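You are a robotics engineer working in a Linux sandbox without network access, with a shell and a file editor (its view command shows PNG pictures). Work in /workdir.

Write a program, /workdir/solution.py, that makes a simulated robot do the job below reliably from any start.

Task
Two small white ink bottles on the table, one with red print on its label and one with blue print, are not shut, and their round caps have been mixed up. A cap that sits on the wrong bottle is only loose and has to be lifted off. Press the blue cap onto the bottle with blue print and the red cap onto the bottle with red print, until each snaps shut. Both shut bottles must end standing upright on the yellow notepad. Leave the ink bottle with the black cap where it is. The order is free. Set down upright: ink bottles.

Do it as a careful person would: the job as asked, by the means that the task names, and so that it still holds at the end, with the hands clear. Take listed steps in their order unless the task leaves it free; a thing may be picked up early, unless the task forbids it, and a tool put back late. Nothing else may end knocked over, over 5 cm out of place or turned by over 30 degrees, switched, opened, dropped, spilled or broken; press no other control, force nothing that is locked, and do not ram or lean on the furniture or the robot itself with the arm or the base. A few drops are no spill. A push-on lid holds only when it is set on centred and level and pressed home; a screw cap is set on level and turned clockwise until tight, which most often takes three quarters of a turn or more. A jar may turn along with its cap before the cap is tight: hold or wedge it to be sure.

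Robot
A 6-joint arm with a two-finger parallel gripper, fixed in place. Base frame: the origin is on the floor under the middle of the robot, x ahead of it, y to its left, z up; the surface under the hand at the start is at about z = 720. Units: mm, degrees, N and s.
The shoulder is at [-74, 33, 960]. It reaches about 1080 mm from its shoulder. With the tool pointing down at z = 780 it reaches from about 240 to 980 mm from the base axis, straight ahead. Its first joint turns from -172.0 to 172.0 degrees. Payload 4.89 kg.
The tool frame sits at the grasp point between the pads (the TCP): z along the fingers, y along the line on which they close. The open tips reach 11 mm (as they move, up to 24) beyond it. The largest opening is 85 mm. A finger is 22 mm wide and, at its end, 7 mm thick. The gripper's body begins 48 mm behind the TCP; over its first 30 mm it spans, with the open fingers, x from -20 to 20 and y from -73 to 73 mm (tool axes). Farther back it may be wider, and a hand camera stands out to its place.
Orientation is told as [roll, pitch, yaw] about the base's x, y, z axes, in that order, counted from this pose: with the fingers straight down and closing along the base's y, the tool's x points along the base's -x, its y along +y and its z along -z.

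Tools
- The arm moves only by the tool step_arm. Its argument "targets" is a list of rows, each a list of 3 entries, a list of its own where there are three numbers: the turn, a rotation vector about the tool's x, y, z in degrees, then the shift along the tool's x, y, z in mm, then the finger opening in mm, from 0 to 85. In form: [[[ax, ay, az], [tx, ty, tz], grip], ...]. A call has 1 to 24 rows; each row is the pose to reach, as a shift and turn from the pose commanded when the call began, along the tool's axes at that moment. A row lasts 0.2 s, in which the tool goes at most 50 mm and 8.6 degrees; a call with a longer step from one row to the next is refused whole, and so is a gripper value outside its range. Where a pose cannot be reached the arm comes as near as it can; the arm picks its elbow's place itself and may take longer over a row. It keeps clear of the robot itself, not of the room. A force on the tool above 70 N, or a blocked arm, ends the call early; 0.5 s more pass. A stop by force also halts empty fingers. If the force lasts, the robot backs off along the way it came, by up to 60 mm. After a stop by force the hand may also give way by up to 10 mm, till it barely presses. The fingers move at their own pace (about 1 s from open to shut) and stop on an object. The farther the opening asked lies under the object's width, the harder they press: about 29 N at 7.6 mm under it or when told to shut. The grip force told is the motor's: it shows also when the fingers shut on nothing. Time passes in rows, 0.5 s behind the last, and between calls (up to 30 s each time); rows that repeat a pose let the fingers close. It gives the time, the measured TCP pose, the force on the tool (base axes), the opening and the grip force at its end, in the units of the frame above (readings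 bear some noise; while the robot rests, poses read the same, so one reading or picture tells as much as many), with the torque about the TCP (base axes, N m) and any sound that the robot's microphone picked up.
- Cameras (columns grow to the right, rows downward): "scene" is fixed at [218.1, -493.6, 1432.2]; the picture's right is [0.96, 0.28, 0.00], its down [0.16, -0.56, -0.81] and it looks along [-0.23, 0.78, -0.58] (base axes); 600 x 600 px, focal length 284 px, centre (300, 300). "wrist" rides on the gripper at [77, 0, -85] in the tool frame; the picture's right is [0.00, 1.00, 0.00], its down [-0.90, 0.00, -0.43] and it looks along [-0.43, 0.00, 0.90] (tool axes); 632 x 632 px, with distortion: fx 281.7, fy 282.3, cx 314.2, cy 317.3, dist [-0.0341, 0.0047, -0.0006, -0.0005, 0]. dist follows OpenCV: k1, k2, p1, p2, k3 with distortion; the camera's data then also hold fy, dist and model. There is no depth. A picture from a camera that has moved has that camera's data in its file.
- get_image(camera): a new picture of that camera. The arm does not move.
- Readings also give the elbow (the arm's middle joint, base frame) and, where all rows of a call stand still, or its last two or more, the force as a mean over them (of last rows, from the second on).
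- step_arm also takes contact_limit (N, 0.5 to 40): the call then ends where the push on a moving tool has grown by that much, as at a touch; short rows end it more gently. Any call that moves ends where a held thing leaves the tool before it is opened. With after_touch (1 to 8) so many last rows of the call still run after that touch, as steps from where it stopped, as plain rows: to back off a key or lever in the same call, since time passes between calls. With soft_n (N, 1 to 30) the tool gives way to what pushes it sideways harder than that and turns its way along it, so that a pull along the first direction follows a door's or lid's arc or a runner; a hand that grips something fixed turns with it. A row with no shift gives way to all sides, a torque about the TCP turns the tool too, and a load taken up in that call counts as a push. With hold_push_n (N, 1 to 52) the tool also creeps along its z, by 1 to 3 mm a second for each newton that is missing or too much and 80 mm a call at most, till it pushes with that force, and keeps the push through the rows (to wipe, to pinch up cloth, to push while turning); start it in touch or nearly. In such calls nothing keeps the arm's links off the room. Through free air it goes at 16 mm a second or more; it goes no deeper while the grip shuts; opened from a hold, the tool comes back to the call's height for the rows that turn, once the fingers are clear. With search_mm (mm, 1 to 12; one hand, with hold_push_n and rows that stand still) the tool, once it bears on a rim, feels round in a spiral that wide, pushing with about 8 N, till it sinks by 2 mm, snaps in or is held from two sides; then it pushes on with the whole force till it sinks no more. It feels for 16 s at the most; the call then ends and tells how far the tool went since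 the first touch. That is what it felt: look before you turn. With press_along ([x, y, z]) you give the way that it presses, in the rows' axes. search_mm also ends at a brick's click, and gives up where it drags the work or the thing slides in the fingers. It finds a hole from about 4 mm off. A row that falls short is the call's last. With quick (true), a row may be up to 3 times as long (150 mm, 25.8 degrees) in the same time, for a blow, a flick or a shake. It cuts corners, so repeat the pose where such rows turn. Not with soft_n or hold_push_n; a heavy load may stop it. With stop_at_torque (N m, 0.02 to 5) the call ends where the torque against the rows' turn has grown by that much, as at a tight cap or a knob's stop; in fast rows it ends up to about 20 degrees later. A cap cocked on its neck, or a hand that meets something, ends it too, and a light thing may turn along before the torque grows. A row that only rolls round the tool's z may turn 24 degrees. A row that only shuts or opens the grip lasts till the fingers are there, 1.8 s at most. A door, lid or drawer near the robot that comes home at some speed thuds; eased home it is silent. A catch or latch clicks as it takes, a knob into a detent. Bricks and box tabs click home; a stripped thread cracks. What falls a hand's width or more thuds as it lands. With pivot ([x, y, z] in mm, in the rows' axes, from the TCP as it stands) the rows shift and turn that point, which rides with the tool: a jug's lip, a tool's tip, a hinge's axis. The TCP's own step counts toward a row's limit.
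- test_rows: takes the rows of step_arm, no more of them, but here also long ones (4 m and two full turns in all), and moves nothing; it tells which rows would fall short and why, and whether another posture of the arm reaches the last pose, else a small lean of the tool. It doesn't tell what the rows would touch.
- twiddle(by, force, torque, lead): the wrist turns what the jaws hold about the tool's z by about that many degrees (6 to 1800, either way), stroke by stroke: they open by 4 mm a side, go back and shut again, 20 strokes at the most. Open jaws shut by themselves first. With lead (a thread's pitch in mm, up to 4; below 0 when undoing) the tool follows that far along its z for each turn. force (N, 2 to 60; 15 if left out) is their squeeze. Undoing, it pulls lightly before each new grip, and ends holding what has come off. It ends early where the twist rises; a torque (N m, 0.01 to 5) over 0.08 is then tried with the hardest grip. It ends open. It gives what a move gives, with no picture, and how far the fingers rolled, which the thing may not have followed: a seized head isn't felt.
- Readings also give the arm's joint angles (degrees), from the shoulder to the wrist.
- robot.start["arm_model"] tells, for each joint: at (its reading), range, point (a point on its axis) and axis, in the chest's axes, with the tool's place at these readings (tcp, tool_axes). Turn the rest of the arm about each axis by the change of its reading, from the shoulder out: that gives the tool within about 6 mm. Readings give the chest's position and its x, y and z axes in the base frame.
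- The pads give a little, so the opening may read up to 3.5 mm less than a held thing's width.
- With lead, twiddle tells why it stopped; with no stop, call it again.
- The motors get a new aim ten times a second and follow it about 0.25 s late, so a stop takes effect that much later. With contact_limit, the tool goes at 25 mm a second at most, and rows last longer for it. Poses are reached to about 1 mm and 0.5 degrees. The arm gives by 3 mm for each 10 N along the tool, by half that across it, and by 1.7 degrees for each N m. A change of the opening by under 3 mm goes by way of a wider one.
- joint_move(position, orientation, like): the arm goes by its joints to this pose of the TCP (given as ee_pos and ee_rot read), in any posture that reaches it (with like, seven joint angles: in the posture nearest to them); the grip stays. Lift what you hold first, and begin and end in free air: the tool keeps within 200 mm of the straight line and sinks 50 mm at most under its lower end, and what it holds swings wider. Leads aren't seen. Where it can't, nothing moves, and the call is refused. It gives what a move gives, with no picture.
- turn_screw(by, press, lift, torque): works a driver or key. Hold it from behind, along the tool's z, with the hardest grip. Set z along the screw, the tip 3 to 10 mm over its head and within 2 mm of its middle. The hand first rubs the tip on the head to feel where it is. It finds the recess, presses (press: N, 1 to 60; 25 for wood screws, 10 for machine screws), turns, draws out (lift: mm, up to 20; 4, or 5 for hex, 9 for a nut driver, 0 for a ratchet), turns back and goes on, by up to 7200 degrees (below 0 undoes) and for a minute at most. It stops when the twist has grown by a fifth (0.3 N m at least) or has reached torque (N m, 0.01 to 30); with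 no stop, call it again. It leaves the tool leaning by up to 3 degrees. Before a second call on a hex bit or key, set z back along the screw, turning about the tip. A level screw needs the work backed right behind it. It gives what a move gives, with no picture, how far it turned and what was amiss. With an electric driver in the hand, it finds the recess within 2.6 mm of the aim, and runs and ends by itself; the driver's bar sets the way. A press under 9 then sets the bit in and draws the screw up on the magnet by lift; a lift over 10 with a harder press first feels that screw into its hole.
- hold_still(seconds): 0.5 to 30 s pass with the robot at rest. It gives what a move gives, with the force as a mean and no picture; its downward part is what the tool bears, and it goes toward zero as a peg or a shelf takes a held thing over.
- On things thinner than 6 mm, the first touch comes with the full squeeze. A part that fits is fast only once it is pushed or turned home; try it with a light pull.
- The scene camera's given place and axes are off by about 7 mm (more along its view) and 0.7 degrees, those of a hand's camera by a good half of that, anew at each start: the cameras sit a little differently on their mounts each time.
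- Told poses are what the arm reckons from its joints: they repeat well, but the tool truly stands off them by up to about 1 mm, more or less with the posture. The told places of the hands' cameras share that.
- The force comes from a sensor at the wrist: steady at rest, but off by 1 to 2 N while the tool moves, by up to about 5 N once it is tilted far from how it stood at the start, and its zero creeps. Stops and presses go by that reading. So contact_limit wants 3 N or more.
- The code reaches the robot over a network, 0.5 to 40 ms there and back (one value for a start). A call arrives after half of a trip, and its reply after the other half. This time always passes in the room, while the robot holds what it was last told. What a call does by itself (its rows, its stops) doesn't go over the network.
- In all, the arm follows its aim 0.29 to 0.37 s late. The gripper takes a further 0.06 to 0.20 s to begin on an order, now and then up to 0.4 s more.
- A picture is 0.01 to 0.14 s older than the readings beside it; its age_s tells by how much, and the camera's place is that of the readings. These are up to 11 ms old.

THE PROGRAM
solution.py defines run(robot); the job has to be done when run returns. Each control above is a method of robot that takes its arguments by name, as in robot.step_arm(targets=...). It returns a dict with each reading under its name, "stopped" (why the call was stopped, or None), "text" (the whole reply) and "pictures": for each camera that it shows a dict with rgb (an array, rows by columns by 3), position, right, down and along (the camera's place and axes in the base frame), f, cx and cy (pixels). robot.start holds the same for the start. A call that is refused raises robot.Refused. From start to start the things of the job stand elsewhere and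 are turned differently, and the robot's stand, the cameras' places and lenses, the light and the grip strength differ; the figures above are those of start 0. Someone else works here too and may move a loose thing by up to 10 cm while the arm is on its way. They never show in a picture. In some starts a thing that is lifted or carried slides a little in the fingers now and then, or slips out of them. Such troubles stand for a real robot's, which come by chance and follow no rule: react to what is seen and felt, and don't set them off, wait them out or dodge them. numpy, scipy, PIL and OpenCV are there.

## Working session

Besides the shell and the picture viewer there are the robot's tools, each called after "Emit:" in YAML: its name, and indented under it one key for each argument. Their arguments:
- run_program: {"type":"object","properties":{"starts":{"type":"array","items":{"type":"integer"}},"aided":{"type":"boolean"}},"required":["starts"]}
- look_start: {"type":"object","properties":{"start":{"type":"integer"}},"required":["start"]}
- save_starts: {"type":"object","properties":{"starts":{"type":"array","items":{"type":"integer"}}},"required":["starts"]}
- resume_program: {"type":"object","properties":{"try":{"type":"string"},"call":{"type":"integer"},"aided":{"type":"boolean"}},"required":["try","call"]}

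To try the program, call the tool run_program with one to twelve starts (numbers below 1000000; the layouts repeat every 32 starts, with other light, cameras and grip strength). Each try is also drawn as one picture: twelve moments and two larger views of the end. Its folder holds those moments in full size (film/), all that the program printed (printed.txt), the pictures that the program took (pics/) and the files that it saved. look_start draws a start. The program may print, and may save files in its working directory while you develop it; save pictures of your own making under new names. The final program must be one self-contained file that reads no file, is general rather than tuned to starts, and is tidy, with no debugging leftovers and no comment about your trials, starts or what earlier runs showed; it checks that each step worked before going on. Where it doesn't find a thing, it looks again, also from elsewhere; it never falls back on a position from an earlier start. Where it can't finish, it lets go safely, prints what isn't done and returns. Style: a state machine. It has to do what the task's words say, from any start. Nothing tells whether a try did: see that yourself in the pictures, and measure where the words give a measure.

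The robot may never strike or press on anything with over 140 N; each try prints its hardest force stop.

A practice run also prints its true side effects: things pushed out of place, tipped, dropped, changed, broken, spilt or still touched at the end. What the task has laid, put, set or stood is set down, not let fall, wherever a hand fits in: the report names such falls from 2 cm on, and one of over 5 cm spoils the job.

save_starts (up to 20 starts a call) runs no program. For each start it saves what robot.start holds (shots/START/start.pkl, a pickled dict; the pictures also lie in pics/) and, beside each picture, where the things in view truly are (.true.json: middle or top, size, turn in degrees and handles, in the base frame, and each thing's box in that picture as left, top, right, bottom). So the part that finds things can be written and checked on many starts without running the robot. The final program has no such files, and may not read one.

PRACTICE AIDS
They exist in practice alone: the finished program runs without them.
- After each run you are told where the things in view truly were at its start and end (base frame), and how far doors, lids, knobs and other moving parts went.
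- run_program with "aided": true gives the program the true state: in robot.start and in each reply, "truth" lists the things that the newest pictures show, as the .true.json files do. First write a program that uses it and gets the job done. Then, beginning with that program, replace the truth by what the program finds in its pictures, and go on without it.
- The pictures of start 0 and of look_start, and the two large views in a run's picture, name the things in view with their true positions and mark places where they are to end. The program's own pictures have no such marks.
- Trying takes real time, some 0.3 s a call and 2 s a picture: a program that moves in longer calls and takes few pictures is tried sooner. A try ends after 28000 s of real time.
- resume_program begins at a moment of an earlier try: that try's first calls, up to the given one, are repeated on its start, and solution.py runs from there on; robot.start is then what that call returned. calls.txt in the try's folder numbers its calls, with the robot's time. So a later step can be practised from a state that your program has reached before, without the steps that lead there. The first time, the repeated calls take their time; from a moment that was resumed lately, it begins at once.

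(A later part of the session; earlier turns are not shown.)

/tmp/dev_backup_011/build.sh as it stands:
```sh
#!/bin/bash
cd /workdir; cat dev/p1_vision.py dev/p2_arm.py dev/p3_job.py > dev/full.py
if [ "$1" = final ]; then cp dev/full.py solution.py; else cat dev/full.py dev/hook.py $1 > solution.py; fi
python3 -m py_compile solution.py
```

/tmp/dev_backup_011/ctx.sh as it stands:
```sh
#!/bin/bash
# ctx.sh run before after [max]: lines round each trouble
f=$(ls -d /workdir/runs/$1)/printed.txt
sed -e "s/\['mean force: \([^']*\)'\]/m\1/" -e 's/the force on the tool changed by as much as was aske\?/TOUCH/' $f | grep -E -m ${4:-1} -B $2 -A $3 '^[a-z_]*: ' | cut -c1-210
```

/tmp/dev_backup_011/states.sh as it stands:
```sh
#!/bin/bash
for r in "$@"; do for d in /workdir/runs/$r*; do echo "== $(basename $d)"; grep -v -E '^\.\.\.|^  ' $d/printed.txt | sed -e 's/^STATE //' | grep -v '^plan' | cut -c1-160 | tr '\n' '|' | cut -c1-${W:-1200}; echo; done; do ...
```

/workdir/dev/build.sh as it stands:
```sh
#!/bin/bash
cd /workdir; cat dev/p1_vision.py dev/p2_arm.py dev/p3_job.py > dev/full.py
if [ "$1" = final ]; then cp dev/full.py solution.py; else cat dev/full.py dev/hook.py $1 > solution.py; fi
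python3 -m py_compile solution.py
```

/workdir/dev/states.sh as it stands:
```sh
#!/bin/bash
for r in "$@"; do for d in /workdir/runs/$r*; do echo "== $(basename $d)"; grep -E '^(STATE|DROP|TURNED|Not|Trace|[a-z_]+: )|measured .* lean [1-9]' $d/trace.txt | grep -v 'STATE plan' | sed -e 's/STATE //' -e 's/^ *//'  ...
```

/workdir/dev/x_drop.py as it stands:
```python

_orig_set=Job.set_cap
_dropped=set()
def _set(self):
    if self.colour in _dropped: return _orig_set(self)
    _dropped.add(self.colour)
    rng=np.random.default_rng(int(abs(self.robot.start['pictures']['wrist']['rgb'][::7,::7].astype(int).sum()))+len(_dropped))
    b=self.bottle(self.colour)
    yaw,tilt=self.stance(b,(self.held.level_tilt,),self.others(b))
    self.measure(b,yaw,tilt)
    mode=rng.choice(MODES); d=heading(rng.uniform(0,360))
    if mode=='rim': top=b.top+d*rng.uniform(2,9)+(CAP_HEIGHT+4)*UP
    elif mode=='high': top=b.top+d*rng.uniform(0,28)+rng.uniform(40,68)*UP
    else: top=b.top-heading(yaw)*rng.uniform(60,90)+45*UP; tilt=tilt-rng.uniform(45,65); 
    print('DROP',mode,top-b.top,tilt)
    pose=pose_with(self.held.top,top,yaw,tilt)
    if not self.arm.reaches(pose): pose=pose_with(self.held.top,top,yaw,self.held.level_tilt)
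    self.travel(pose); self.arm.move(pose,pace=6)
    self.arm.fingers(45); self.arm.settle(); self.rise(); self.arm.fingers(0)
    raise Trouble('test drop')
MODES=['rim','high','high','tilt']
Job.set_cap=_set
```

```bash
cd /workdir && cat dev/p1_vision.py
```

```text
"""Shut the red and the blue ink bottle with their own caps and stand both on the notepad.

The job is a state machine (class Job):

    survey -> calibrate -> plan
    plan -> take_cap -> plan                    a cap, off the table or off the wrong bottle
    plan -> set_cap -> press_cap -> plan        the held cap, onto its own bottle
    plan -> park_cap -> plan                    the held cap, where it can't go on as it is
    plan -> push_cap -> plan                    a cap that is on but hasn't snapped
    plan -> take_bottle -> carry_bottle -> plan
    plan -> verify -> end
    any trouble -> recover -> survey, and after too many: give_up -> end

Lengths are in mm, angles in degrees and forces in N, all in the robot's base frame.
"""
import contextlib
import heapq
import itertools
from collections import Counter, namedtuple
from dataclasses import dataclass, field, replace

import cv2
import numpy as np
from scipy import ndimage
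from scipy.optimize import least_squares
from scipy.spatial.transform import Rotation

# ---------------------------------------------------------------- the things of the job

COLOURS = ("blue", "red")
TABLE_Z = 720.0
PAD_THICKNESS = 8.0
PAD_PAGE = (147.0, 189.0)       # the yellow page, without its binding
CAP_RADIUS = 16.0
CAP_HEIGHT = 13.4
BOTTLE_RADIUS = 22.0
MOUTH_RADIUS = 10.0
RIM_HEIGHT = 56.0               # of an open bottle
CAPPED_HEIGHT = 58.5
BAND_HEIGHT = 34.0              # of the coloured band round the label

UP = np.array([0.0, 0.0, 1.0])
FINGER_HALF_WIDTH = 11.0


def tip_length(opening):
    """How far the fingertips reach beyond the TCP at this opening."""
    return float(np.interp(opening, (0, 32, 44, 60, 85), (24.0, 23.5, 21.9, 18.9, 10.7)))


def heading(angle):
    """The level unit vector(s) at this angle from the base's x."""
    angle = np.radians(angle)
    return np.stack([np.cos(angle), np.sin(angle), np.zeros_like(angle)], -1)


def bearing(vector):
    return float(np.degrees(np.arctan2(vector[1], vector[0])))


def gap(a, b):
    """The level distance between two points."""
    return float(np.hypot(a[0] - b[0], a[1] - b[1]))


def at_height(point, z):
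    return np.array([point[0], point[1], z])


def turn(vector):
    return Rotation.from_rotvec(vector, degrees=True).as_matrix()


def axes_along(axis):
    """Some right-handed axes whose z is this unit vector."""
    across = np.cross(axis, np.eye(3)[np.argmin(np.abs(axis))])
    across /= np.linalg.norm(across)
    return np.column_stack([np.cross(across, axis), across, axis])


@dataclass
class Thing:
    """A loose cap, a capped bottle or an open bottle."""
    top: np.ndarray             # middle of the cap's closed face, or of the open mouth
    cap: str = None             # the cap's colour; None for an open bottle
    is_bottle: bool = False
    label: str = None           # the colour of a bottle's print, once it has been read
    axis: np.ndarray = field(default_factory=UP.copy)       # points out of the cap's closed face

    @property
    def middle(self):
        return self.top - self.axis * CAP_HEIGHT / 2

    @property
    def lean(self):
        """0 for an upright cap, 90 for one on its side, 180 for one upside down."""
        return float(np.degrees(np.arccos(np.clip(self.axis[2], -1, 1))))

    @property
    def is_level(self):
        return abs(self.axis[2]) > 0.995

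    @property
    def has_tumbled(self):
        return not self.is_bottle and self.lean > 35

    @property
    def height(self):
        """Of `top`, over what the thing stands or lies on."""
        if self.is_bottle:
            return CAPPED_HEIGHT if self.cap else RIM_HEIGHT
        return CAP_RADIUS * np.hypot(*self.axis[:2]) + CAP_HEIGHT * max(self.axis[2], 0.0)

    def turned_over(self):
        return replace(self, top=self.top - self.axis * CAP_HEIGHT, axis=-self.axis)


@dataclass
class Pad:
    middle: np.ndarray
    half_size: np.ndarray
    axes: np.ndarray            # rows: the level directions of its two sides
    whole: bool                 # whether all four of its edges showed
    share: float                # how much of its area showed

    def margin(self, point):
        """How far a point lies inside the page's edge (below 0: outside)."""
        local = (np.asarray(point)[..., :2] - self.middle[:2]) @ self.axes.T
        return np.min(self.half_size - np.abs(local), axis=-1)


# ---------------------------------------------------------------- pictures

class View:
    """A picture with the geometry that links it to the room.

    `mount` is the camera's true place against its told one (shift, then rotation vector, in the
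    camera's axes). It is shared between views, so that calibrating it improves them all.
    `hand` is (position, axes, opening, holding) for a camera that looks past the fingers.
    """

    def __init__(self, picture, mount, hand=None):
        self.rgb = self._balanced(picture["rgb"])
        self.mount, self.hand = mount, hand
        left, _, right = np.linalg.svd(
            np.column_stack([picture["right"], picture["down"], picture["along"]]))
        self.told_axes, self.told_eye = left @ right, np.array(picture["position"], float)
        self.focal = np.array([picture["f"], picture.get("fy", picture["f"])])
        self.centre = np.array([picture["cx"], picture["cy"]])
        self.distortion = np.array(picture.get("dist", np.zeros(5)), float)

    @staticmethod
    def _balanced(rgb):
        """Scale the colours so that the white table reads about (1, 1, 1)."""
        rgb = rgb.astype(np.float32)
        pixels = cv2.blur(rgb, (5, 5))[::4, ::4].reshape(-1, 3)
        pixels = pixels[pixels.min(1) > 0.68 * pixels.max(1)]
        light = pixels.sum(1)
        white = np.median(pixels[light >= np.percentile(light, 70)], axis=0)
        return rgb / np.maximum(white, 1.0)

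    @property
    def eye(self):
        return self.told_eye + self.told_axes @ self.mount[:3]

    def _in_camera(self, points, mount):
        return ((points - self.told_eye) @ self.told_axes - mount[:3]) @ turn(mount[3:])

    def project(self, points, mount=None):
        local = self._in_camera(points, self.mount if mount is None else mount)
        depth = np.maximum(local[..., 2], 1.0)
        x, y = np.clip(local[..., 0] / depth, -2, 2), np.clip(local[..., 1] / depth, -2, 2)
        k1, k2, p1, p2, k3 = self.distortion
        r2 = x * x + y * y
        radial = 1 + r2 * (k1 + r2 * (k2 + r2 * k3))
        return self.centre + self.focal * np.stack(
            [x * radial + 2 * p1 * x * y + p2 * (r2 + 2 * x * x),
             y * radial + 2 * p2 * x * y + p1 * (r2 + 2 * y * y)], -1)

    def unproject(self, pixel, z):
        """The point at height z that shows at this pixel, or None above the horizon."""
        plain = ((np.asarray(pixel, float) - self.centre) / self.focal).reshape(1, 1, 2)
        x, y = cv2.undistortPoints(plain, np.eye(3), self.distortion)[0, 0]
        ray = self.told_axes @ turn(self.mount[3:]) @ np.array([x, y, 1.0])
        return self.eye + ray * (z - self.eye[2]) / ray[2] if ray[2] < -0.05 else None

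    def at_level(self, point, z):
        """The point at height z that lies in line with this one."""
        return self.eye + (point - self.eye) * (z - self.eye[2]) / (point[2] - self.eye[2])

    def sees(self, points):
        """Which points lie inside the picture and aren't hidden by the hand."""
        pixels = self.project(points)
        size = np.array(self.rgb.shape[1::-1])
        seen = np.all((pixels > 3) & (pixels < size - 4), axis=-1)
        if self.hand is None:
            return seen
        position, axes, opening, holding = self.hand
        eye, ray = (self.eye - position) @ axes, (points - self.eye) @ axes
        share = (eye[0] - FINGER_HALF_WIDTH) / np.maximum(-ray[..., 0], 1e-6)
        y, z = eye[1] + share * ray[..., 1], eye[2] + share * ray[..., 2]
        past_tips = z > tip_length(opening) + (14 if holding else 5)
        between_fingers = (np.abs(y) < 0.42 * opening) & (z > -36) & (not holding)
        return seen & (past_tips | between_fingers)

    def colours_at(self, pixels):
        pixels = pixels.astype(np.float32)
        return cv2.remap(self.rgb, pixels[..., 0], pixels[..., 1], cv2.INTER_LINEAR,
                         borderMode=cv2.BORDER_REPLICATE)

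    def plan(self, z, middle, reach, cell):
        """The level plane at z as seen from straight above: points, colours, visibility."""
        steps = np.arange(-reach, reach + cell, cell)
        x, y = np.meshgrid(middle[0] + steps, middle[1] + steps)
        points = np.stack([x, y, np.full_like(x, z)], -1)
        return points, self.colours_at(self.project(points)), self.sees(points)


def tint(rgb, colour):
    """How red, blue, yellow or black each pixel is: about 0 for white, up to 1."""
    red, green, blue = rgb[..., 0], rgb[..., 1], rgb[..., 2]
    if colour == "red":
        return (red - np.maximum(green, blue)) / (red + 0.08)
    if colour == "blue":
        return (blue - np.maximum(red, green)) / (blue + 0.08)
    if colour == "yellow":
        return (green - blue - np.maximum(red - 1.12 * green, 0) * 2) / (green + 0.08)
    return 0.6 - rgb.max(-1)


# ---------------------------------------------------------------- fitting round things

NORMALS = heading(np.arange(0, 360, 6.0))[:, :2]
RING = heading(np.arange(0, 360, 2.0))
# Round shapes as rings of points, counted from the middle of the top face.
CAP_SURFACE = np.vstack([CAP_RADIUS * RING - CAP_HEIGHT * UP, CAP_RADIUS * RING - 1.2 * UP,
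                         (CAP_RADIUS - 1.2) * RING])
MOUTH_SURFACE = MOUTH_RADIUS * RING
# Mixes of red, green and blue in which a cap is darker than the table, even than its shadows.
MIXES = {"red": (-0.3, 0.6, 0.4), "blue": (0.4, 0.6, -0.3)}
CHANNELS = {"red": 0, "blue": 2}
GAMMA = 1.6                     # undoes the tone curve, under which a blurred dark shape shrinks


def softened(distances):
    return distances / (1 + (distances / 0.4) ** 2) ** 0.25


class Outline:
    """The edge of a cap (or, with no cap, of an open mouth), traced near where it is expected."""

    def __init__(self, view, cap, top, search, axes=np.eye(3)):
        self.view = view
        surface, mix = CAP_SURFACE if cap else MOUTH_SURFACE, MIXES.get(cap, (0.33, 0.34, 0.33))
        pixels = view.project(top + surface @ axes.T)
        extreme = np.argmax(pixels @ NORMALS.T, axis=0)
        self.surface = surface[extreme]
        steps = np.arange(-search - 2, search + 2.01, 0.25)
        lines = pixels[extreme, None] + steps[:, None] * NORMALS[:, None]
        sideways = NORMALS[:, None, ::-1] * [-1, 1]
        light = sum(view.colours_at(lines + k * sideways) ** GAMMA @ mix for k in (-1, 0, 1)) / 3
        slope = 4 * ndimage.gaussian_filter1d(light, 2.5, axis=1, order=1)
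        rows, peak = np.arange(len(NORMALS)), np.argmax(slope[:, 8:-8], axis=1) + 8
        before, best, after = (slope[rows, peak + k] for k in (-1, 0, 1))
        shift = 0.5 * (before - after) / np.minimum(before - 2 * best + after, -1e-9)
        found = steps[peak] + 0.25 * np.clip(shift, -1, 1)
        self.edge = pixels[extreme] + found[:, None] * NORMALS
        self.weight = np.clip((best - 0.02) / 0.08, 0, 1) * (best >= np.maximum(before, after))

    def distances(self, top, axes=np.eye(3), mount=None):
        """From the traced edge out to the outline of the shape placed like this, in pixels."""
        pixels = self.view.project(top + self.surface @ axes.T, mount)
        return np.sum((pixels - self.edge) * NORMALS, axis=1)

    def errors(self, top, axes=np.eye(3), mount=None):
        """The distances for a least-squares fit, with faint and stray edges counting little."""
        return self.weight * softened(self.distances(top, axes, mount))

    def support(self, top, axes=np.eye(3), play=0.9):
        """The share of the outline along which the picture has a matching edge."""
        return float(np.mean((self.weight > 0.15) & (np.abs(self.distances(top, axes)) < play)))


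def solve(errors, guess):
    """The values near the guess that make the listed errors smallest."""
    change = least_squares(lambda step: np.concatenate(errors(guess + step)),
                           np.zeros(len(guess)), ftol=1e-4, max_nfev=30).x
    return guess + change


def fit_round(views, guess, height_play, searches, may_lean=False):
    """Fit a cap or mouth to its edges: (the thing, its least support in any of the pictures)."""
    first_axes = axes_along(guess.axis)

    def placed(values):
        return values[:3], first_axes @ turn([*values[3:], 0]) if may_lean else first_axes

    values = np.append(guess.top, [0.0, 0.0] * may_lean)
    for search in searches:
        top, axes = placed(values)
        outlines = [Outline(view, guess.cap, top, search, axes) for view in views]
        values = solve(lambda trial: [outline.errors(*placed(trial)) for outline in outlines]
                       + [[(trial[2] - guess.top[2]) / height_play], trial[3:] / 60], values)
    top, axes = placed(values)
    play = 0.9 if guess.cap and not may_lean else 1.5
    return (replace(guess, top=top, axis=axes[:, 2]),
            min(outline.support(top, axes, play) for outline in outlines))


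Patch = namedtuple("Patch", "middle thickness extent")


def find_patches(view, colour):
    """The patches of a colour, without thin lines, measured in pixels.

    `middle` and `thickness` tell of the thickest part, `extent` how far it reaches along NORMALS.
    """
    mask = (tint(cv2.GaussianBlur(view.rgb, (0, 0), 1.0), colour) > 0.2).astype(np.uint8)
    mask = ndimage.binary_fill_holes(cv2.morphologyEx(mask, cv2.MORPH_CLOSE, np.ones((3, 3))))
    depth = ndimage.distance_transform_edt(mask)
    from_core, nearest = ndimage.distance_transform_edt(depth <= 3, return_indices=True)
    cores, count = ndimage.label(depth > 3)
    labels = cores[tuple(nearest)] * (mask & (from_core < 5))
    patches = []
    for label in range(1, count + 1):
        pixels, depths = np.argwhere(labels == label)[:, ::-1], depth[labels == label]
        patches.append(Patch(pixels[depths > 0.7 * depths.max()].mean(axis=0), depths.max(),
                             np.max(pixels @ NORMALS.T, axis=0) + 0.2))
    return patches


def fit_patches(views, patches, guess):
    """Fit a cap that may lie any way to its patch in each picture: (the cap, whether it fits)."""
    def misfits(middle, axes):
        surface = middle + (CAP_SURFACE[::3] + UP * CAP_HEIGHT / 2) @ axes.T
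        return np.array([np.max(view.project(surface) @ NORMALS.T, axis=0) - patch.extent
                         for view, patch in zip(views, patches)])

    fits, sides = [], heading(np.arange(0, 360, 45.0))
    for first in map(axes_along, (guess.axis, *sides[:4], *(0.5 * sides[::2] + 0.866 * UP))):
        values = solve(lambda trial: [*softened(misfits(trial[:3], first @ turn([*trial[3:], 0]))),
                                      [(trial[2] - guess.middle[2]) / 10]],
                       np.append(guess.middle, [0.0, 0.0]))
        middle, axes = values[:3], first @ turn([*values[3:], 0])
        shares = np.abs(misfits(middle, axes)).mean(axis=1) / [p.extent.mean() for p in patches]
        fits.append((shares.max(), middle, axes[:, 2] * np.copysign(1, axes[2, 2])))
    share, middle, axis = min(fits, key=lambda fit: fit[0])
    return replace(guess, top=middle + axis * CAP_HEIGHT / 2, axis=axis), share < 0.055


def fit_tumbled(views, guess, search):
    """Like fit_round, for a cap that may have tumbled: by its patches, or else by its edges."""
    patches = [min(find_patches(view, guess.cap), default=None,
                   key=lambda patch: gap(patch.middle, view.project(guess.middle)))
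               for view in views]
    if all(patches):
        cap, fitting = fit_patches(views, patches, guess)
        if fitting:
            return cap, 1.0
    return fit_round(views, guess, 20.0, (search, search / 2, 2.0, 1.5), may_lean=True)


def right_way_round(view, cap):
    """The cap with its axis out of its closed face: the open one is darker inside than its rim."""
    if cap.axis @ (view.eye - cap.middle) < 0:
        cap = cap.turned_over()
    ring = RING[None, ::5] @ axes_along(cap.axis).T
    inside, rim = (view.colours_at(view.project(cap.top + radius * ring))[0, :, CHANNELS[cap.cap]]
                   for radius in (10.5, 14.4))
    facing = cap.axis @ (view.eye - cap.top) / np.linalg.norm(view.eye - cap.top)
    if facing < 0.5:
        return cap if cap.axis[2] >= 0 else cap.turned_over()
    return cap.turned_over() if np.median(inside / np.maximum(rim, 0.02)) < 0.8 else cap


def screened(eye, point, things):
    """Whether a bottle stands in the way of a look at the cap round this point."""
    edge = point + CAP_RADIUS * RING[::15]
    for thing, below in itertools.product(things, (0, 14, 30)):
        z = thing.top[2] - below
        if thing.is_bottle and z > point[2]:
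            passing = eye + (edge - eye) * (z - eye[2]) / (point[2] - eye[2])
            if np.min(np.hypot(*(passing - thing.top)[:, :2].T)) < CAP_RADIUS + 6 * (below > 0):
                return True
    return False


# ---------------------------------------------------------------- finding things

def read_label(view, foot):
    """The colour of the band round a bottle that stands here, or None where it doesn't show."""
    toward = heading(bearing(view.eye - foot) + np.linspace(-60, 60, 25))
    points = foot + BOTTLE_RADIUS * toward[:, None] + (BAND_HEIGHT + np.arange(-8, 9))[:, None] * UP
    sight = view.eye - points.mean(axis=1)
    facing = np.sum(sight * toward, axis=1) > 0.12 * np.linalg.norm(sight, axis=1)
    usable = facing & view.sees(points).all(axis=1)
    if usable.sum() < 8:
        return None
    rgb = view.colours_at(view.project(points[usable]))
    over_green = (rgb[..., ::2] - rgb[..., 1:2]) / (rgb.mean(-1, keepdims=True) + 0.1)
    below = np.minimum.accumulate(over_green, axis=1)
    above = np.minimum.accumulate(over_green[:, ::-1], axis=1)[:, ::-1]
    red, blue = np.median(np.max(over_green - np.maximum(below, above), axis=1), axis=0)
    if max(red, blue) < max(0.08, 2.5 * min(red, blue)):
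        return None
    return "red" if red > blue else "blue"


def in_plain_view(view, top, radius):
    drop = view.eye[2] - top[2]
    return (gap(view.eye, top) < 1.5 * drop and np.linalg.norm(view.eye - top) < 620
            and view.sees(top + radius * RING[::15]).all())


def find_caps(view, colour, level_of, tumbled=False):
    """Caps of this colour, lying loose or on a bottle; their size tells which.

    Only level ones are looked for, unless they may have `tumbled`.
    """
    found = []
    for patch in find_patches(view, colour):
        fits = []
        for is_bottle, height in ((False, CAP_HEIGHT), (True, CAPPED_HEIGHT)):
            middle = view.unproject(patch.middle, TABLE_Z + height - CAP_HEIGHT / 2)
            if middle is None or not in_plain_view(view, middle, CAP_RADIUS):
                continue
            radius = CAP_RADIUS * view.focal[0] / np.linalg.norm(middle - view.eye)
            if not (0.3 if tumbled else 0.6) * radius < patch.thickness < 1.7 * radius:
                continue
            guess = Thing(middle + UP * CAP_HEIGHT / 2, colour, is_bottle)
            if tumbled:
                cap, fitting = fit_patches([view], [patch], guess)
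            else:
                cap, support = fit_round([view], guess, 30.0, (max(3.0, 0.25 * radius), 2.0, 1.5))
                fitting = support > 0.75
            off_level = abs(cap.top[2] - level_of(cap))
            if fitting and off_level < 25:
                fits.append((off_level, cap))
        if fits:
            found.append(min(fits, key=lambda fit: fit[0])[1])
    return found


def find_mouths(view):
    """Open bottles, by the dark round mouth in its evenly white rim."""
    level, radius = TABLE_Z + RIM_HEIGHT, MOUTH_RADIUS
    reach = min(480.0, 1.5 * (view.eye[2] - level))
    points, rgb, seen = view.plan(level, view.eye, reach, 1.25)
    light = cv2.GaussianBlur(np.log(rgb.mean(-1) + 0.15), (0, 0), 1.0)
    slope_y, slope_x = np.gradient(light)
    score = np.zeros_like(light)
    for dx, dy in NORMALS[::3]:
        outward = np.clip((slope_x * dx + slope_y * dy) / 0.05, -1, 1)
        score += ndimage.shift(outward, np.round(np.array([-dy, -dx]) * radius / 1.25), order=0)
    score *= seen / len(NORMALS[::3])
    found = []
    for row, column in np.argwhere((score > 0.85) & (score == ndimage.maximum_filter(score, 15))):
        guess = points[row, column]
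        if not in_plain_view(view, guess, radius + 3) or any(gap(guess, f.top) < 20 for f in found):
            continue
        bottle, support = fit_round([view], Thing(guess, None, True), 1.0, (3.0, 1.5))
        rim, inside = (view.colours_at(view.project(bottle.top + size * RING[None, ::3]))[0]
                       for size in (radius + 2, radius / 2))
        hue = max(np.median(tint(part, colour)) for part in (rim, inside) for colour in COLOURS)
        dim, bright = np.percentile(rim.mean(1), (5, 90))
        if (support > 0.6 and hue < 0.3 and dim > max(0.3, 0.65 * bright)
                and inside.mean() < 0.7 * rim.mean()):
            found.append(bottle)
    return found


def find_things(view, level_of, colours, fallen):
    """The bottles and the caps of these colours in plain view.

    The caps of the `fallen` colours may lie any way.
    """
    things = []
    for colour in colours:
        caps = find_caps(view, colour, level_of)
        if colour in fallen and not caps:
            caps = find_caps(view, colour, level_of, tumbled=True)
        things += [cap if cap.is_bottle else right_way_round(view, cap) for cap in caps]
    things += find_mouths(view)
    things += [cap for cap in find_caps(view, "black", level_of)
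               if cap.is_bottle and all(gap(cap.top, other.top) > 35 for other in things)]
    for thing in things:
        thing.top = view.at_level(thing.top, level_of(thing))
        if thing.is_bottle and thing.cap != "black":
            thing.label = read_label(view, thing.top - UP * thing.height)
    return things


def calibrate(mount, tracks):
    """Fit the camera's mount, in place, to caps that were each seen from several poses.

    Each track is a list of (view, the cap as it was found in that view).
    Returns the mean support of the fitted outlines.
    """
    tops = np.array([np.mean([cap.top for _, cap in track], axis=0) for track in tracks])
    heights = tops[:, 2].copy()
    outlines = [[Outline(view, cap.cap, cap.top, 5.0) for view, cap in track] for track in tracks]

    def errors(values):
        trial, places = values[:6], values[6:].reshape(-1, 3)
        priors = [trial[:3] / 6, trial[3:] / 0.6, places[:, 2] - heights]
        return [outline.errors(place, mount=trial) for place, traced in zip(places, outlines)
                for outline in traced] + priors

    for search in (4.0, 2.0, 1.5, 1.5):
        values = solve(errors, np.concatenate([mount, tops.ravel()]))
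        mount[:], tops = values[:6], values[6:].reshape(-1, 3)
        outlines = [[Outline(view, cap.cap, top, search) for view, cap in track]
                    for track, top in zip(tracks, tops)]
    return float(np.mean([outline.support(top) for top, traced in zip(tops, outlines)
                          for outline in traced]))


def find_pad(view, middle, reach):
    """What shows of the yellow page, or None."""
    cell = 2.0
    points, rgb, seen = view.plan(TABLE_Z + PAD_THICKNESS, middle, reach, cell)
    rgb = cv2.GaussianBlur(rgb, (0, 0), 1.0)
    mask = ((tint(rgb, "yellow") > 0.32) & (rgb[..., 1] > 0.3) & seen).astype(np.uint8)
    for operation in (cv2.MORPH_CLOSE, cv2.MORPH_OPEN):
        mask = cv2.morphologyEx(mask, operation, np.ones((5, 5), np.uint8))
    labels, count = ndimage.label(mask)
    thickness = cell * cv2.distanceTransform(mask, cv2.DIST_L2, 5)
    parts = [points[labels == label][:, :2].astype(np.float32) for label in range(1, count + 1)]
    pads = []
    for label, page in enumerate(parts, 1):
        if thickness[labels == label].max() < 22:
            continue
        for part in parts[:label - 1] + parts[label:]:
            joined = np.vstack([page, part])
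            if np.all(np.sort(cv2.minAreaRect(joined)[1]) < np.add(PAD_PAGE, 6)):
                page = joined
        centre, size, angle = cv2.minAreaRect(page)
        area = len(page) * cell ** 2 / np.prod(PAD_PAGE)
        if 0.15 < area < 1.5 and max(size) < 1.45 * PAD_PAGE[1]:
            whole = np.all(np.abs(np.sort(size) - PAD_PAGE) < 10) and area > 0.5
            pads.append(Pad(at_height(centre, TABLE_Z + PAD_THICKNESS), np.array(size) / 2,
                            heading(np.array([angle, angle + 90.0]))[:, :2], bool(whole), area))
    return max(pads, key=lambda pad: (pad.whole, pad.share), default=None)


def find_clutter(view, middle, reach):
    """Points on the table round a place, and for each how far the table is seen to be bare."""
    cell = 3.0
    points, rgb, seen = view.plan(TABLE_Z, middle, reach, cell)
    rgb = cv2.medianBlur(rgb, 3)
    light = np.log(rgb.mean(-1) + 0.05)
    edges = np.hypot(*np.gradient(cv2.GaussianBlur(light, (0, 0), 1.0))) > 0.05
    bare = seen & ~edges & (rgb.min(-1) > 0.82 * rgb.max(-1)) & (light > -0.6)
    return points, cell * ndimage.distance_transform_edt(np.pad(bare, 1))[1:-1, 1:-1]
```

```bash
cd /workdir && dev/build.sh dev/x_drop.py && echo ok
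```

```text
ok
```

Emit:
run_program:
  starts: [8,40,5192,17,29,3,12,22]
  aided: true

```text
start 8: the program ran to its end; ended at 476 s after 339 calls; force stops 0; side effects: none; picture: runs/025_start8/film.png
truly, at the start (base frame, mm): ink refill pot middle [218.0, 671.0, 748.0], turned 69.0 degrees; ink refill pot middle [300.0, 672.0, 748.0], turned 0.0 degrees; test log pad middle [211.0, 898.0, 724.0], turned -16.0 degrees; refill pot cap middle [300.0, 672.0, 772.0], turned 0.0 degrees
truly, at the end (base frame, mm): ink refill pot middle [157.0, 836.0, 756.0], turned 62.0 degrees; ink refill pot middle [235.0, 840.0, 756.0], turned 8.0 degrees; test log pad middle [211.0, 898.0, 724.0], turned -16.0 degrees; refill pot cap middle [235.0, 840.0, 781.0], turned 2.0 degrees; refill pot cap middle [157.0, 836.0, 780.0], turned -129.0 degrees; marker cap middle [185.0, 1096.0, 846.0], turned 46.0 degrees; marker cap middle [197.0, 1110.0, 848.0], turned 41.0 degrees; marker cap middle [180.0, 1115.0, 848.0], turned 21.0 degrees; marker cap middle [195.0, 1126.0, 848.0], turned -71.0 degrees; marker middle [170.0, 1104.0, 794.0], turned 46.0 degrees; marker middle [183.0, 1114.0, 794.0], turned 41.0 degrees; marker middle [168.0, 1121.0, 795.0], turned 21.0 degrees; pen cup middle [171.0, 1119.0, 773.0], turned 0.0 degrees; paper strip middle [-76.0, 931.0, 724.0], its own corners [[-122.0, 782.0, 720.0], [-29.0, 783.0, 738.0], [-32.0, 1080.0, 733.0], [-126.0, 1079.0, 720.0]], 100% lying open; refill pot cap middle [510.0, 682.0, 772.0], turned 0.0 degrees; ink refill pot middle [510.0, 682.0, 748.0], turned 0.0 degrees
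Both bottles are shut and stand on the notepad.
cpu 22 visits {'survey': 3, 'calibrate': 1, 'plan': 15, 'take_cap': 7, 'set_cap': 4, 'recover': 2, 'press_cap': 2, 'push_cap': 1, 'take_bottle': 2, 'carry_bottle': 2, 'park_cap': 1, 'verify': 1}

start 40: the program ran to its end; ended at 510 s after 359 calls; force stops 0; side effects: none; picture: runs/025_start40/film.png
truly, at the start (base frame, mm): ink refill pot middle [218.0, 671.0, 748.0], turned 69.0 degrees; ink refill pot middle [300.0, 672.0, 748.0], turned 0.0 degrees; test log pad middle [211.0, 898.0, 724.0], turned -16.0 degrees
truly, at the end (base frame, mm): ink refill pot middle [157.0, 837.0, 756.0], turned 61.0 degrees; ink refill pot middle [234.0, 840.0, 756.0], turned 8.0 degrees; test log pad middle [211.0, 898.0, 724.0], turned -16.0 degrees; refill pot cap middle [234.0, 840.0, 780.0], turned -36.0 degrees; refill pot cap middle [157.0, 837.0, 780.0], turned 174.0 degrees; marker cap middle [185.0, 1096.0, 846.0], turned 46.0 degrees; marker cap middle [197.0, 1110.0, 848.0], turned 41.0 degrees; marker cap middle [180.0, 1115.0, 848.0], turned 21.0 degrees; marker cap middle [195.0, 1126.0, 848.0], turned -71.0 degrees; marker middle [170.0, 1104.0, 794.0], turned 46.0 degrees; marker middle [183.0, 1114.0, 794.0], turned 41.0 degrees; marker middle [168.0, 1121.0, 795.0], turned 21.0 degrees; pen cup middle [171.0, 1119.0, 773.0], turned 0.0 degrees; paper strip middle [-76.0, 931.0, 724.0], its own corners [[-122.0, 782.0, 720.0], [-29.0, 783.0, 738.0], [-32.0, 1080.0, 733.0], [-126.0, 1079.0, 720.0]], 100% lying open; refill pot cap middle [510.0, 682.0, 772.0], turned 0.0 degrees; ink refill pot middle [510.0, 682.0, 748.0], turned 0.0 degrees
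Both bottles are shut and stand on the notepad.
cpu 26 visits {'survey': 3, 'calibrate': 1, 'plan': 17, 'take_cap': 8, 'set_cap': 4, 'recover': 2, 'push_cap': 1, 'park_cap': 2, 'press_cap': 2, 'take_bottle': 2, 'carry_bottle': 2, 'verify': 1}

start 5192: the program ran to its end; ended at 503 s after 354 calls; force stops 0; side effects: none; picture: runs/025_start5192/film.png
truly, at the start (base frame, mm): ink refill pot middle [218.0, 671.0, 748.0], turned 69.0 degrees; ink refill pot middle [300.0, 672.0, 748.0], turned 0.0 degrees; test log pad middle [211.0, 898.0, 724.0], turned -16.0 degrees; refill pot cap middle [300.0, 672.0, 772.0], turned 0.0 degrees
truly, at the end (base frame, mm): ink refill pot middle [234.0, 840.0, 756.0], turned 71.0 degrees; ink refill pot middle [157.0, 837.0, 756.0], turned -3.0 degrees; test log pad middle [211.0, 898.0, 724.0], turned -16.0 degrees; refill pot cap middle [234.0, 840.0, 780.0], turned -57.0 degrees; refill pot cap middle [157.0, 837.0, 780.0], turned 172.0 degrees; marker cap middle [185.0, 1096.0, 846.0], turned 46.0 degrees; marker cap middle [197.0, 1110.0, 848.0], turned 41.0 degrees; marker cap middle [180.0, 1115.0, 848.0], turned 21.0 degrees; marker cap middle [195.0, 1126.0, 848.0], turned -71.0 degrees; marker middle [170.0, 1104.0, 794.0], turned 46.0 degrees; marker middle [183.0, 1114.0, 794.0], turned 41.0 degrees; marker middle [168.0, 1121.0, 795.0], turned 21.0 degrees; pen cup middle [171.0, 1119.0, 773.0], turned 0.0 degrees; paper strip middle [-76.0, 931.0, 724.0], its own corners [[-122.0, 782.0, 720.0], [-29.0, 783.0, 738.0], [-32.0, 1080.0, 733.0], [-126.0, 1079.0, 720.0]], 100% lying open; refill pot cap middle [510.0, 682.0, 772.0], turned 0.0 degrees; ink refill pot middle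 [510.0, 682.0, 748.0], turned 0.0 degrees
Both bottles are shut and stand on the notepad.
cpu 24 visits {'survey': 3, 'calibrate': 1, 'plan': 17, 'take_cap': 9, 'set_cap': 4, 'recover': 2, 'press_cap': 2, 'take_bottle': 2, 'carry_bottle': 2, 'park_cap': 1, 'verify': 1}

start 17: the program ran to its end; ended at 729 s after 534 calls; force stops 0; side effects: refill blue/cap tipped; picture: runs/025_start17/film.png
truly, at the start (base frame, mm): ink refill pot middle [226.0, 680.0, 748.0], turned 100.0 degrees; ink refill pot middle [250.0, 741.0, 748.0], turned 0.0 degrees; test log pad middle [109.0, 955.0, 724.0], turned -113.0 degrees; ruler middle [-140.0, 688.0, 721.0], turned 2.0 degrees; marker cap middle [-418.0, 678.0, 732.0], turned -92.0 degrees
truly, at the end (base frame, mm): ink refill pot middle [226.0, 680.0, 748.0], turned 100.0 degrees; ink refill pot middle [250.0, 741.0, 748.0], turned 0.0 degrees; test log pad middle [109.0, 955.0, 724.0], turned -113.0 degrees; refill pot cap middle [194.0, 531.0, 727.0], turned -38.0 degrees
Not done: the blue bottle isn't shut; the blue bottle isn't seen to stand on the notepad; the red bottle isn't shut; the red bottle isn't seen to stand on the notepad.
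cpu 114 visits {'survey': 8, 'calibrate': 1, 'plan': 6, 'take_cap': 4, 'set_cap': 2, 'recover': 4, 'give_up': 1}

start 29: the program ran to its end; ended at 424 s after 318 calls; force stops 0; side effects: none; picture: runs/025_start29/film.png
truly, at the start (base frame, mm): ink refill pot middle [326.0, 705.0, 748.0], turned 63.0 degrees; ink refill pot middle [250.0, 749.0, 748.0], turned 0.0 degrees; test log pad middle [301.0, 886.0, 724.0], turned 86.0 degrees; refill pot cap middle [250.0, 749.0, 772.0], turned 0.0 degrees
truly, at the end (base frame, mm): ink refill pot middle [326.0, 705.0, 748.0], turned 63.0 degrees; ink refill pot middle [250.0, 749.0, 748.0], turned 0.0 degrees; test log pad middle [301.0, 886.0, 724.0], turned 86.0 degrees; refill pot cap middle [326.0, 710.0, 778.0], turned -4.0 degrees
Not done: the blue bottle isn't shut; the blue bottle isn't seen to stand on the notepad; the red bottle isn't shut; the red bottle isn't seen to stand on the notepad.
cpu 66 visits {'survey': 5, 'calibrate': 1, 'plan': 2, 'take_cap': 1, 'set_cap': 1, 'recover': 1, 'give_up': 1}

start 3: the program ran to its end; ended at 449 s after 340 calls; force stops 0; side effects: refill blue/cap tipped; refill blue/cap on the floor; picture: runs/025_start3/film.png
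truly, at the start (base frame, mm): ink refill pot middle [96.0, 591.0, 748.0], turned -23.0 degrees; ink refill pot middle [200.0, 551.0, 748.0], turned 0.0 degrees; test log pad middle [73.0, 822.0, 724.0], turned -179.0 degrees; ruler middle [-190.0, 588.0, 721.0], turned 2.0 degrees; marker cap middle [-468.0, 578.0, 732.0], turned -92.0 degrees; marker cap middle [-468.0, 641.0, 732.0], turned 92.0 degrees; marker middle [-517.0, 608.0, 731.0], turned 88.0 degrees; marker middle [-523.0, 578.0, 731.0], turned -92.0 degrees; tray of untested markers middle [-520.0, 625.0, 727.0], turned 0.0 degrees; marker middle [-523.0, 641.0, 731.0], turned 92.0 degrees; paper strip middle [-176.0, 831.0, 724.0], its own corners [[-222.0, 682.0, 720.0], [-129.0, 683.0, 738.0], [-132.0, 980.0, 733.0], [-226.0, 979.0, 720.0]], 100% lying open
truly, at the end (base frame, mm): ink refill pot middle [96.0, 591.0, 748.0], turned -23.0 degrees; ink refill pot middle [200.0, 551.0, 748.0], turned 0.0 degrees; test log pad middle [73.0, 822.0, 724.0], turned -179.0 degrees; refill pot cap middle [410.0, 561.0, 772.0], turned 0.0 degrees; ink refill pot middle [410.0, 561.0, 748.0], turned 0.0 degrees; refill pot cap middle [300.0, 670.0, 727.0], turned 0.0 degrees
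Not done: the blue bottle isn't shut; the blue bottle isn't seen to stand on the notepad; the red bottle isn't shut; the red bottle isn't seen to stand on the notepad.
cpu 61 visits {'survey': 5, 'calibrate': 1, 'plan': 2, 'take_cap': 1, 'set_cap': 1, 'recover': 1, 'give_up': 1}

start 12: the program ran to its end; ended at 424 s after 300 calls; force stops 0; side effects: none; picture: runs/025_start12/film.png
truly, at the start (base frame, mm): ink refill pot middle [436.0, 485.0, 748.0], turned 94.0 degrees; ink refill pot middle [513.0, 231.0, 748.0], turned -45.0 degrees; test log pad middle [631.0, 565.0, 724.0], turned -104.0 degrees; refill pot cap middle [669.0, 89.0, 772.0], turned -45.0 degrees; refill pot cap middle [513.0, 231.0, 772.0], turned -45.0 degrees; ink refill pot middle [669.0, 89.0, 748.0], turned -45.0 degrees; refill pot cap middle [686.0, 262.0, 727.0], turned -45.0 degrees
truly, at the end (base frame, mm): ink refill pot middle [577.0, 559.0, 756.0], turned 89.0 degrees; ink refill pot middle [654.0, 543.0, 756.0], turned -30.0 degrees; test log pad middle [631.0, 565.0, 724.0], turned -104.0 degrees; refill pot cap middle [577.0, 559.0, 780.0], turned 32.0 degrees; refill pot cap middle [654.0, 543.0, 780.0], turned -34.0 degrees; marker cap middle [764.0, 644.0, 846.0], turned 1.0 degrees; marker cap middle [782.0, 646.0, 848.0], turned -4.0 degrees; marker cap middle [774.0, 662.0, 848.0], turned -24.0 degrees; marker cap middle [793.0, 659.0, 848.0], turned -116.0 degrees; marker middle [759.0, 661.0, 794.0], turned 1.0 degrees; marker middle [775.0, 659.0, 794.0], turned -4.0 degrees; marker middle [770.0, 675.0, 795.0], turned -24.0 degrees; pen cup middle [770.0, 671.0, 773.0], turned -45.0 degrees; paper strip middle [463.0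, 712.0, 724.0], its own corners [[325.0, 639.0, 720.0], [392.0, 574.0, 738.0], [600.0, 786.0, 733.0], [532.0, 852.0, 720.0]], 100% lying open; ruler middle [281.0, 550.0, 721.0], turned -43.0 degrees; edge clip middle [550.0, 915.0, 711.0], turned -45.0 degrees
Both bottles are shut and stand on the notepad.
cpu 22 visits {'survey': 3, 'calibrate': 1, 'plan': 13, 'take_cap': 6, 'set_cap': 4, 'recover': 2, 'press_cap': 2, 'take_bottle': 2, 'carry_bottle': 2, 'verify': 1}

start 22: the program ran to its end; ended at 698 s after 479 calls; force stops 0; side effects: refill blue tipped; refill red/cap tipped; picture: runs/025_start22/film.png
truly, at the start (base frame, mm): ink refill pot middle [179.0, 676.0, 748.0], turned -18.0 degrees; ink refill pot middle [200.0, 582.0, 748.0], turned 0.0 degrees; test log pad middle [106.0, 838.0, 724.0], turned 13.0 degrees; refill pot cap middle [200.0, 582.0, 772.0], turned 0.0 degrees; ruler middle [-190.0, 638.0, 721.0], turned 2.0 degrees
truly, at the end (base frame, mm): ink refill pot middle [75.0, 768.0, 750.0], turned 34.0 degrees; ink refill pot middle [200.0, 582.0, 748.0], turned 0.0 degrees; test log pad middle [106.0, 838.0, 724.0], turned 13.0 degrees; refill pot cap middle [410.0, 592.0, 772.0], turned 0.0 degrees; ink refill pot middle [410.0, 592.0, 748.0], turned 0.0 degrees
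Not done: the blue bottle isn't seen to stand on the notepad; the red bottle isn't shut; the red bottle isn't seen to stand on the notepad.
cpu 87 visits {'survey': 7, 'calibrate': 1, 'plan': 11, 'take_cap': 6, 'set_cap': 3, 'recover': 3, 'park_cap': 1, 'press_cap': 1, 'take_bottle': 1, 'carry_bottle': 1, 'give_up': 1}
```

```bash
cd /workdir && W=2500 dev/states.sh 025; cat dev/ctx.sh dev/logs.py dev/pics.py
```

```text
== 025_start12
survey|calibrate|take_cap blue|DROP high [-20.1    6.02  50.96] -2.9857535357074107e-05|set_cap: test drop|recover blue|survey blue|take_cap red|DROP high [ -3.25 -10.73  51.43] -0.0|set_cap: test drop|recover red|survey red|take_cap red|set_cap red|press_cap red|take_bottle red|carry_bottle red|take_cap blue|measured blue [235.69 486.05 720.66] lean 180 to -180|TURNED True|take_cap blue|measured blue [228.81 493.76 734.5 ] lean 90 to 70|TURNED True|take_cap blue|set_cap blue|press_cap blue|take_bottle blue|carry_bottle blue|verify blue|

== 025_start17
survey|calibrate|take_cap blue|DROP tilt [-14.64 -59.84  45.  ] -48.83838748804019|set_cap: test drop|recover blue|survey blue|take_cap red|DROP high [-9.7  16.41 56.08] 0.3|set_cap: test drop|recover red|survey red|take_cap red|take_cap: a thing isn't where it was seen|recover red|survey red|take_cap red|take_cap: a thing isn't where it was seen|recover red|survey red|survey red|survey red|survey red|give_up red|Not done: the blue bottle isn't shut; the blue bottle isn't seen to stand on the notepad; the red bo|

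== 025_start22
survey|calibrate|take_cap blue|DROP high [-2.48  0.79 55.03] -0.3000088261061793|set_cap: test drop|recover blue|survey blue|take_cap red|DROP high [ 7.89  8.53 56.82] -0.1|set_cap: test drop|recover red|survey red|take_cap blue|measured blue [ 36.04 673.43 723.21] lean 173 to 173|TURNED False|park_cap blue|take_cap blue|measured blue [ 23.17 527.72 721.63] lean 180 to -180|TURNED True|take_cap blue|measured blue [ 16.36 531.12 735.4 ] lean 87 to 138|TURNED True|take_cap blue|set_cap blue|press_cap blue|take_bottle blue|carry_bottle blue|carry_bottle: a move was stopped (stopped in row 13: the held thing left the tool; the commanded pos|recover blue|survey blue|survey blue|survey blue|survey blue|give_up blue|Not done: the blue bottle isn't seen to stand on the notepad; the red bottle isn't shut; the red bot|

== 025_start29
survey|calibrate|take_cap blue|DROP rim [-1.05  3.04 17.4 ] -0.20002157679524216|set_cap: test drop|recover blue|survey blue|survey blue|survey blue|survey blue|give_up blue|Not done: the blue bottle isn't shut; the blue bottle isn't seen to stand on the notepad; the red bo|

== 025_start3
survey|calibrate|take_cap blue|DROP high [ 15.23 -19.15  59.21] -2.6214856014588074e-05|set_cap: test drop|recover blue|survey blue|survey blue|survey blue|survey blue|give_up blue|Not done: the blue bottle isn't shut; the blue bottle isn't seen to stand on the notepad; the red bo|

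== 025_start40
survey|calibrate|take_cap blue|DROP tilt [-14.3  -60.28  45.  ] -62.01033833874795|set_cap: test drop|recover blue|survey blue|take_cap red|DROP high [ 0.8  -2.27 49.84] -0.1|set_cap: test drop|recover red|survey red|push_cap red|measured red [304.75 663.51 783.96] lean 28 to -60|take_cap red|measured red [304.5  663.34 783.87] lean 29 to -62|park_cap red|take_cap red|set_cap red|press_cap red|take_bottle red|carry_bottle red|take_cap blue|measured blue [203.19 616.95 721.27] lean 180 to -180|TURNED False|park_cap blue|take_cap blue|measured blue [186.9  542.44 720.91] lean 180 to -180|TURNED True|take_cap blue|measured blue [193.64 541.41 736.07] lean 90 to 2|TURNED True|take_cap blue|set_cap blue|press_cap blue|take_bottle blue|carry_bottle blue|verify blue|

== 025_start5192
survey|calibrate|take_cap blue|DROP tilt [-19.81 -83.75  45.  ] -47.27613262810451|set_cap: test drop|recover blue|survey blue|take_cap red|set_cap: a move was stopped (stopped in row 6: the held thing left the tool; the commanded pose is n|recover red|survey red|take_cap blue|measured blue [176.08 455.9  721.19] lean 180 to -180|TURNED True|take_cap blue|measured blue [173.7  449.61 735.34] lean 90 to -133|TURNED True|take_cap blue|set_cap blue|press_cap blue|take_bottle blue|carry_bottle blue|take_cap red|measured red [423.84 688.67 721.19] lean 180 to -180|TURNED False|park_cap red|take_cap red|measured red [321.9  495.4  721.36] lean 180 to -180|TURNED True|take_cap red|measured red [333.46 496.57 735.06] lean 90 to 62|TURNED True|take_cap red|set_cap red|press_cap red|take_bottle red|carry_bottle red|verify red|

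== 025_start8
survey|calibrate|take_cap blue|DROP high [ 8.17 25.03 65.23] -0.10003031946294584|set_cap: test drop|recover blue|survey blue|take_cap red|DROP high [ 5.36  2.8  66.  ] 0.2|set_cap: test drop|recover red|survey red|take_cap red|set_cap red|press_cap red|push_cap red|take_bottle red|carry_bottle red|take_cap blue|measured blue [234.43 736.4  720.65] lean 180 to -180|TURNED False|park_cap blue|take_cap blue|measured blue [189.25 542.15 720.54] lean 180 to -180|TURNED True|take_cap blue|measured blue [181.83 537.34 735.47] lean 90 to -179|TURNED True|take_cap blue|set_cap blue|press_cap blue|take_bottle blue|carry_bottle blue|verify blue|

#!/bin/bash
# ctx.sh run before after [max]: lines round each trouble
f=$(ls -d /workdir/runs/$1)/trace.txt
sed -e "s/\['mean force: \([^']*\)'\]/m\1/" -e 's/the force on the tool changed by as much as was aske\?/TOUCH/' $f | grep -E -m ${4:-1} -B $2 -A $3 '^[a-z_]*: ' | cut -c1-210
import pickle,sys,glob
sys.path.insert(0,'/workdir/dev')
from full import *
np.set_printoptions(precision=2,suppress=True,linewidth=200)
def load(run): return pickle.load(open(glob.glob(f'/workdir/runs/{run}*/log.pkl')[0],'rb'))
def raw(e): return cv2.imdecode(e['rgb'],1)
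def view_of(e):
    p=dict(e['pic']); p['rgb']=raw(e); r=e['reading']
    return View(p,e['mount'],(np.array(r['ee_pos']),tool_axes(r['ee_rot']),r['grip_width'],e['held'] is not None))
def sheet(run,ns,out='/tmp/a.png',cols=3,crop=None,scale=1):
    ims=[]
    for e in load(run):
        if e['n'] in ns:
            im=raw(e)[...,::-1].copy()
            if crop: im=im[crop[1]:crop[3],crop[0]:crop[2]]
            im=cv2.resize(im,None,fx=scale,fy=scale,interpolation=cv2.INTER_CUBIC)
            cv2.putText(im,str(e['n']),(5,20),0,.7,(0,0,255),2); ims.append(im)
    while len(ims)%cols: ims.append(ims[0]*0)
    cv2.imwrite(out,np.vstack([np.hstack(ims[i:i+cols]) for i in range(0,len(ims),cols)]))
if __name__=='__main__':
    sheet(sys.argv[1],[int(x) for x in sys.argv[2:]])
import json,glob,os
from logs import *
def pics(run,mount):
    out=[]
    for f in sorted(glob.glob(f'/workdir/runs/{run}/pics/*_wrist.png'))[1:]:
        p=json.load(open(f[:-3]+'json')); p['rgb']=cv2.imread(f)[...,::-1]
        cam=np.column_stack([p['right'],p['down'],p['along']])
        rel=np.column_stack([[0,1,0],[-.9,0,-.43],[-.43,0,.9]]); rel/=np.linalg.norm(rel,axis=0)
        axes=cam@rel.T; pos=np.array(p['position'])-axes@CAMERA
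        v=View(p,mount,(pos,axes,85.,False)); v.raw=p['rgb']; v.n=int(os.path.basename(f)[:3]); out.append(v)
    return out
def crops(vs,point,half=45,cols=9,size=150,draw=None):
    ims=[]
    for v in vs:
        x,y=np.clip(v.project(np.array(point,float)),0,631).astype(int)
        im=cv2.copyMakeBorder(v.raw,half,half,half,half,cv2.BORDER_CONSTANT)[y:y+2*half,x:x+2*half,::-1]
        im=np.clip(cv2.resize(im,(size,size),interpolation=cv2.INTER_CUBIC)*1.5,0,255).astype(np.uint8); cv2.putText(im,str(v.n),(3,15),0,.5,(0,255,255),1); ims.append(im)
    while len(ims)%cols: ims.append(ims[0]*0)
    cv2.imwrite('/tmp/a.png',np.vstack([np.hstack(ims[i:i+cols]) for i in range(0,len(ims),cols)]))
```

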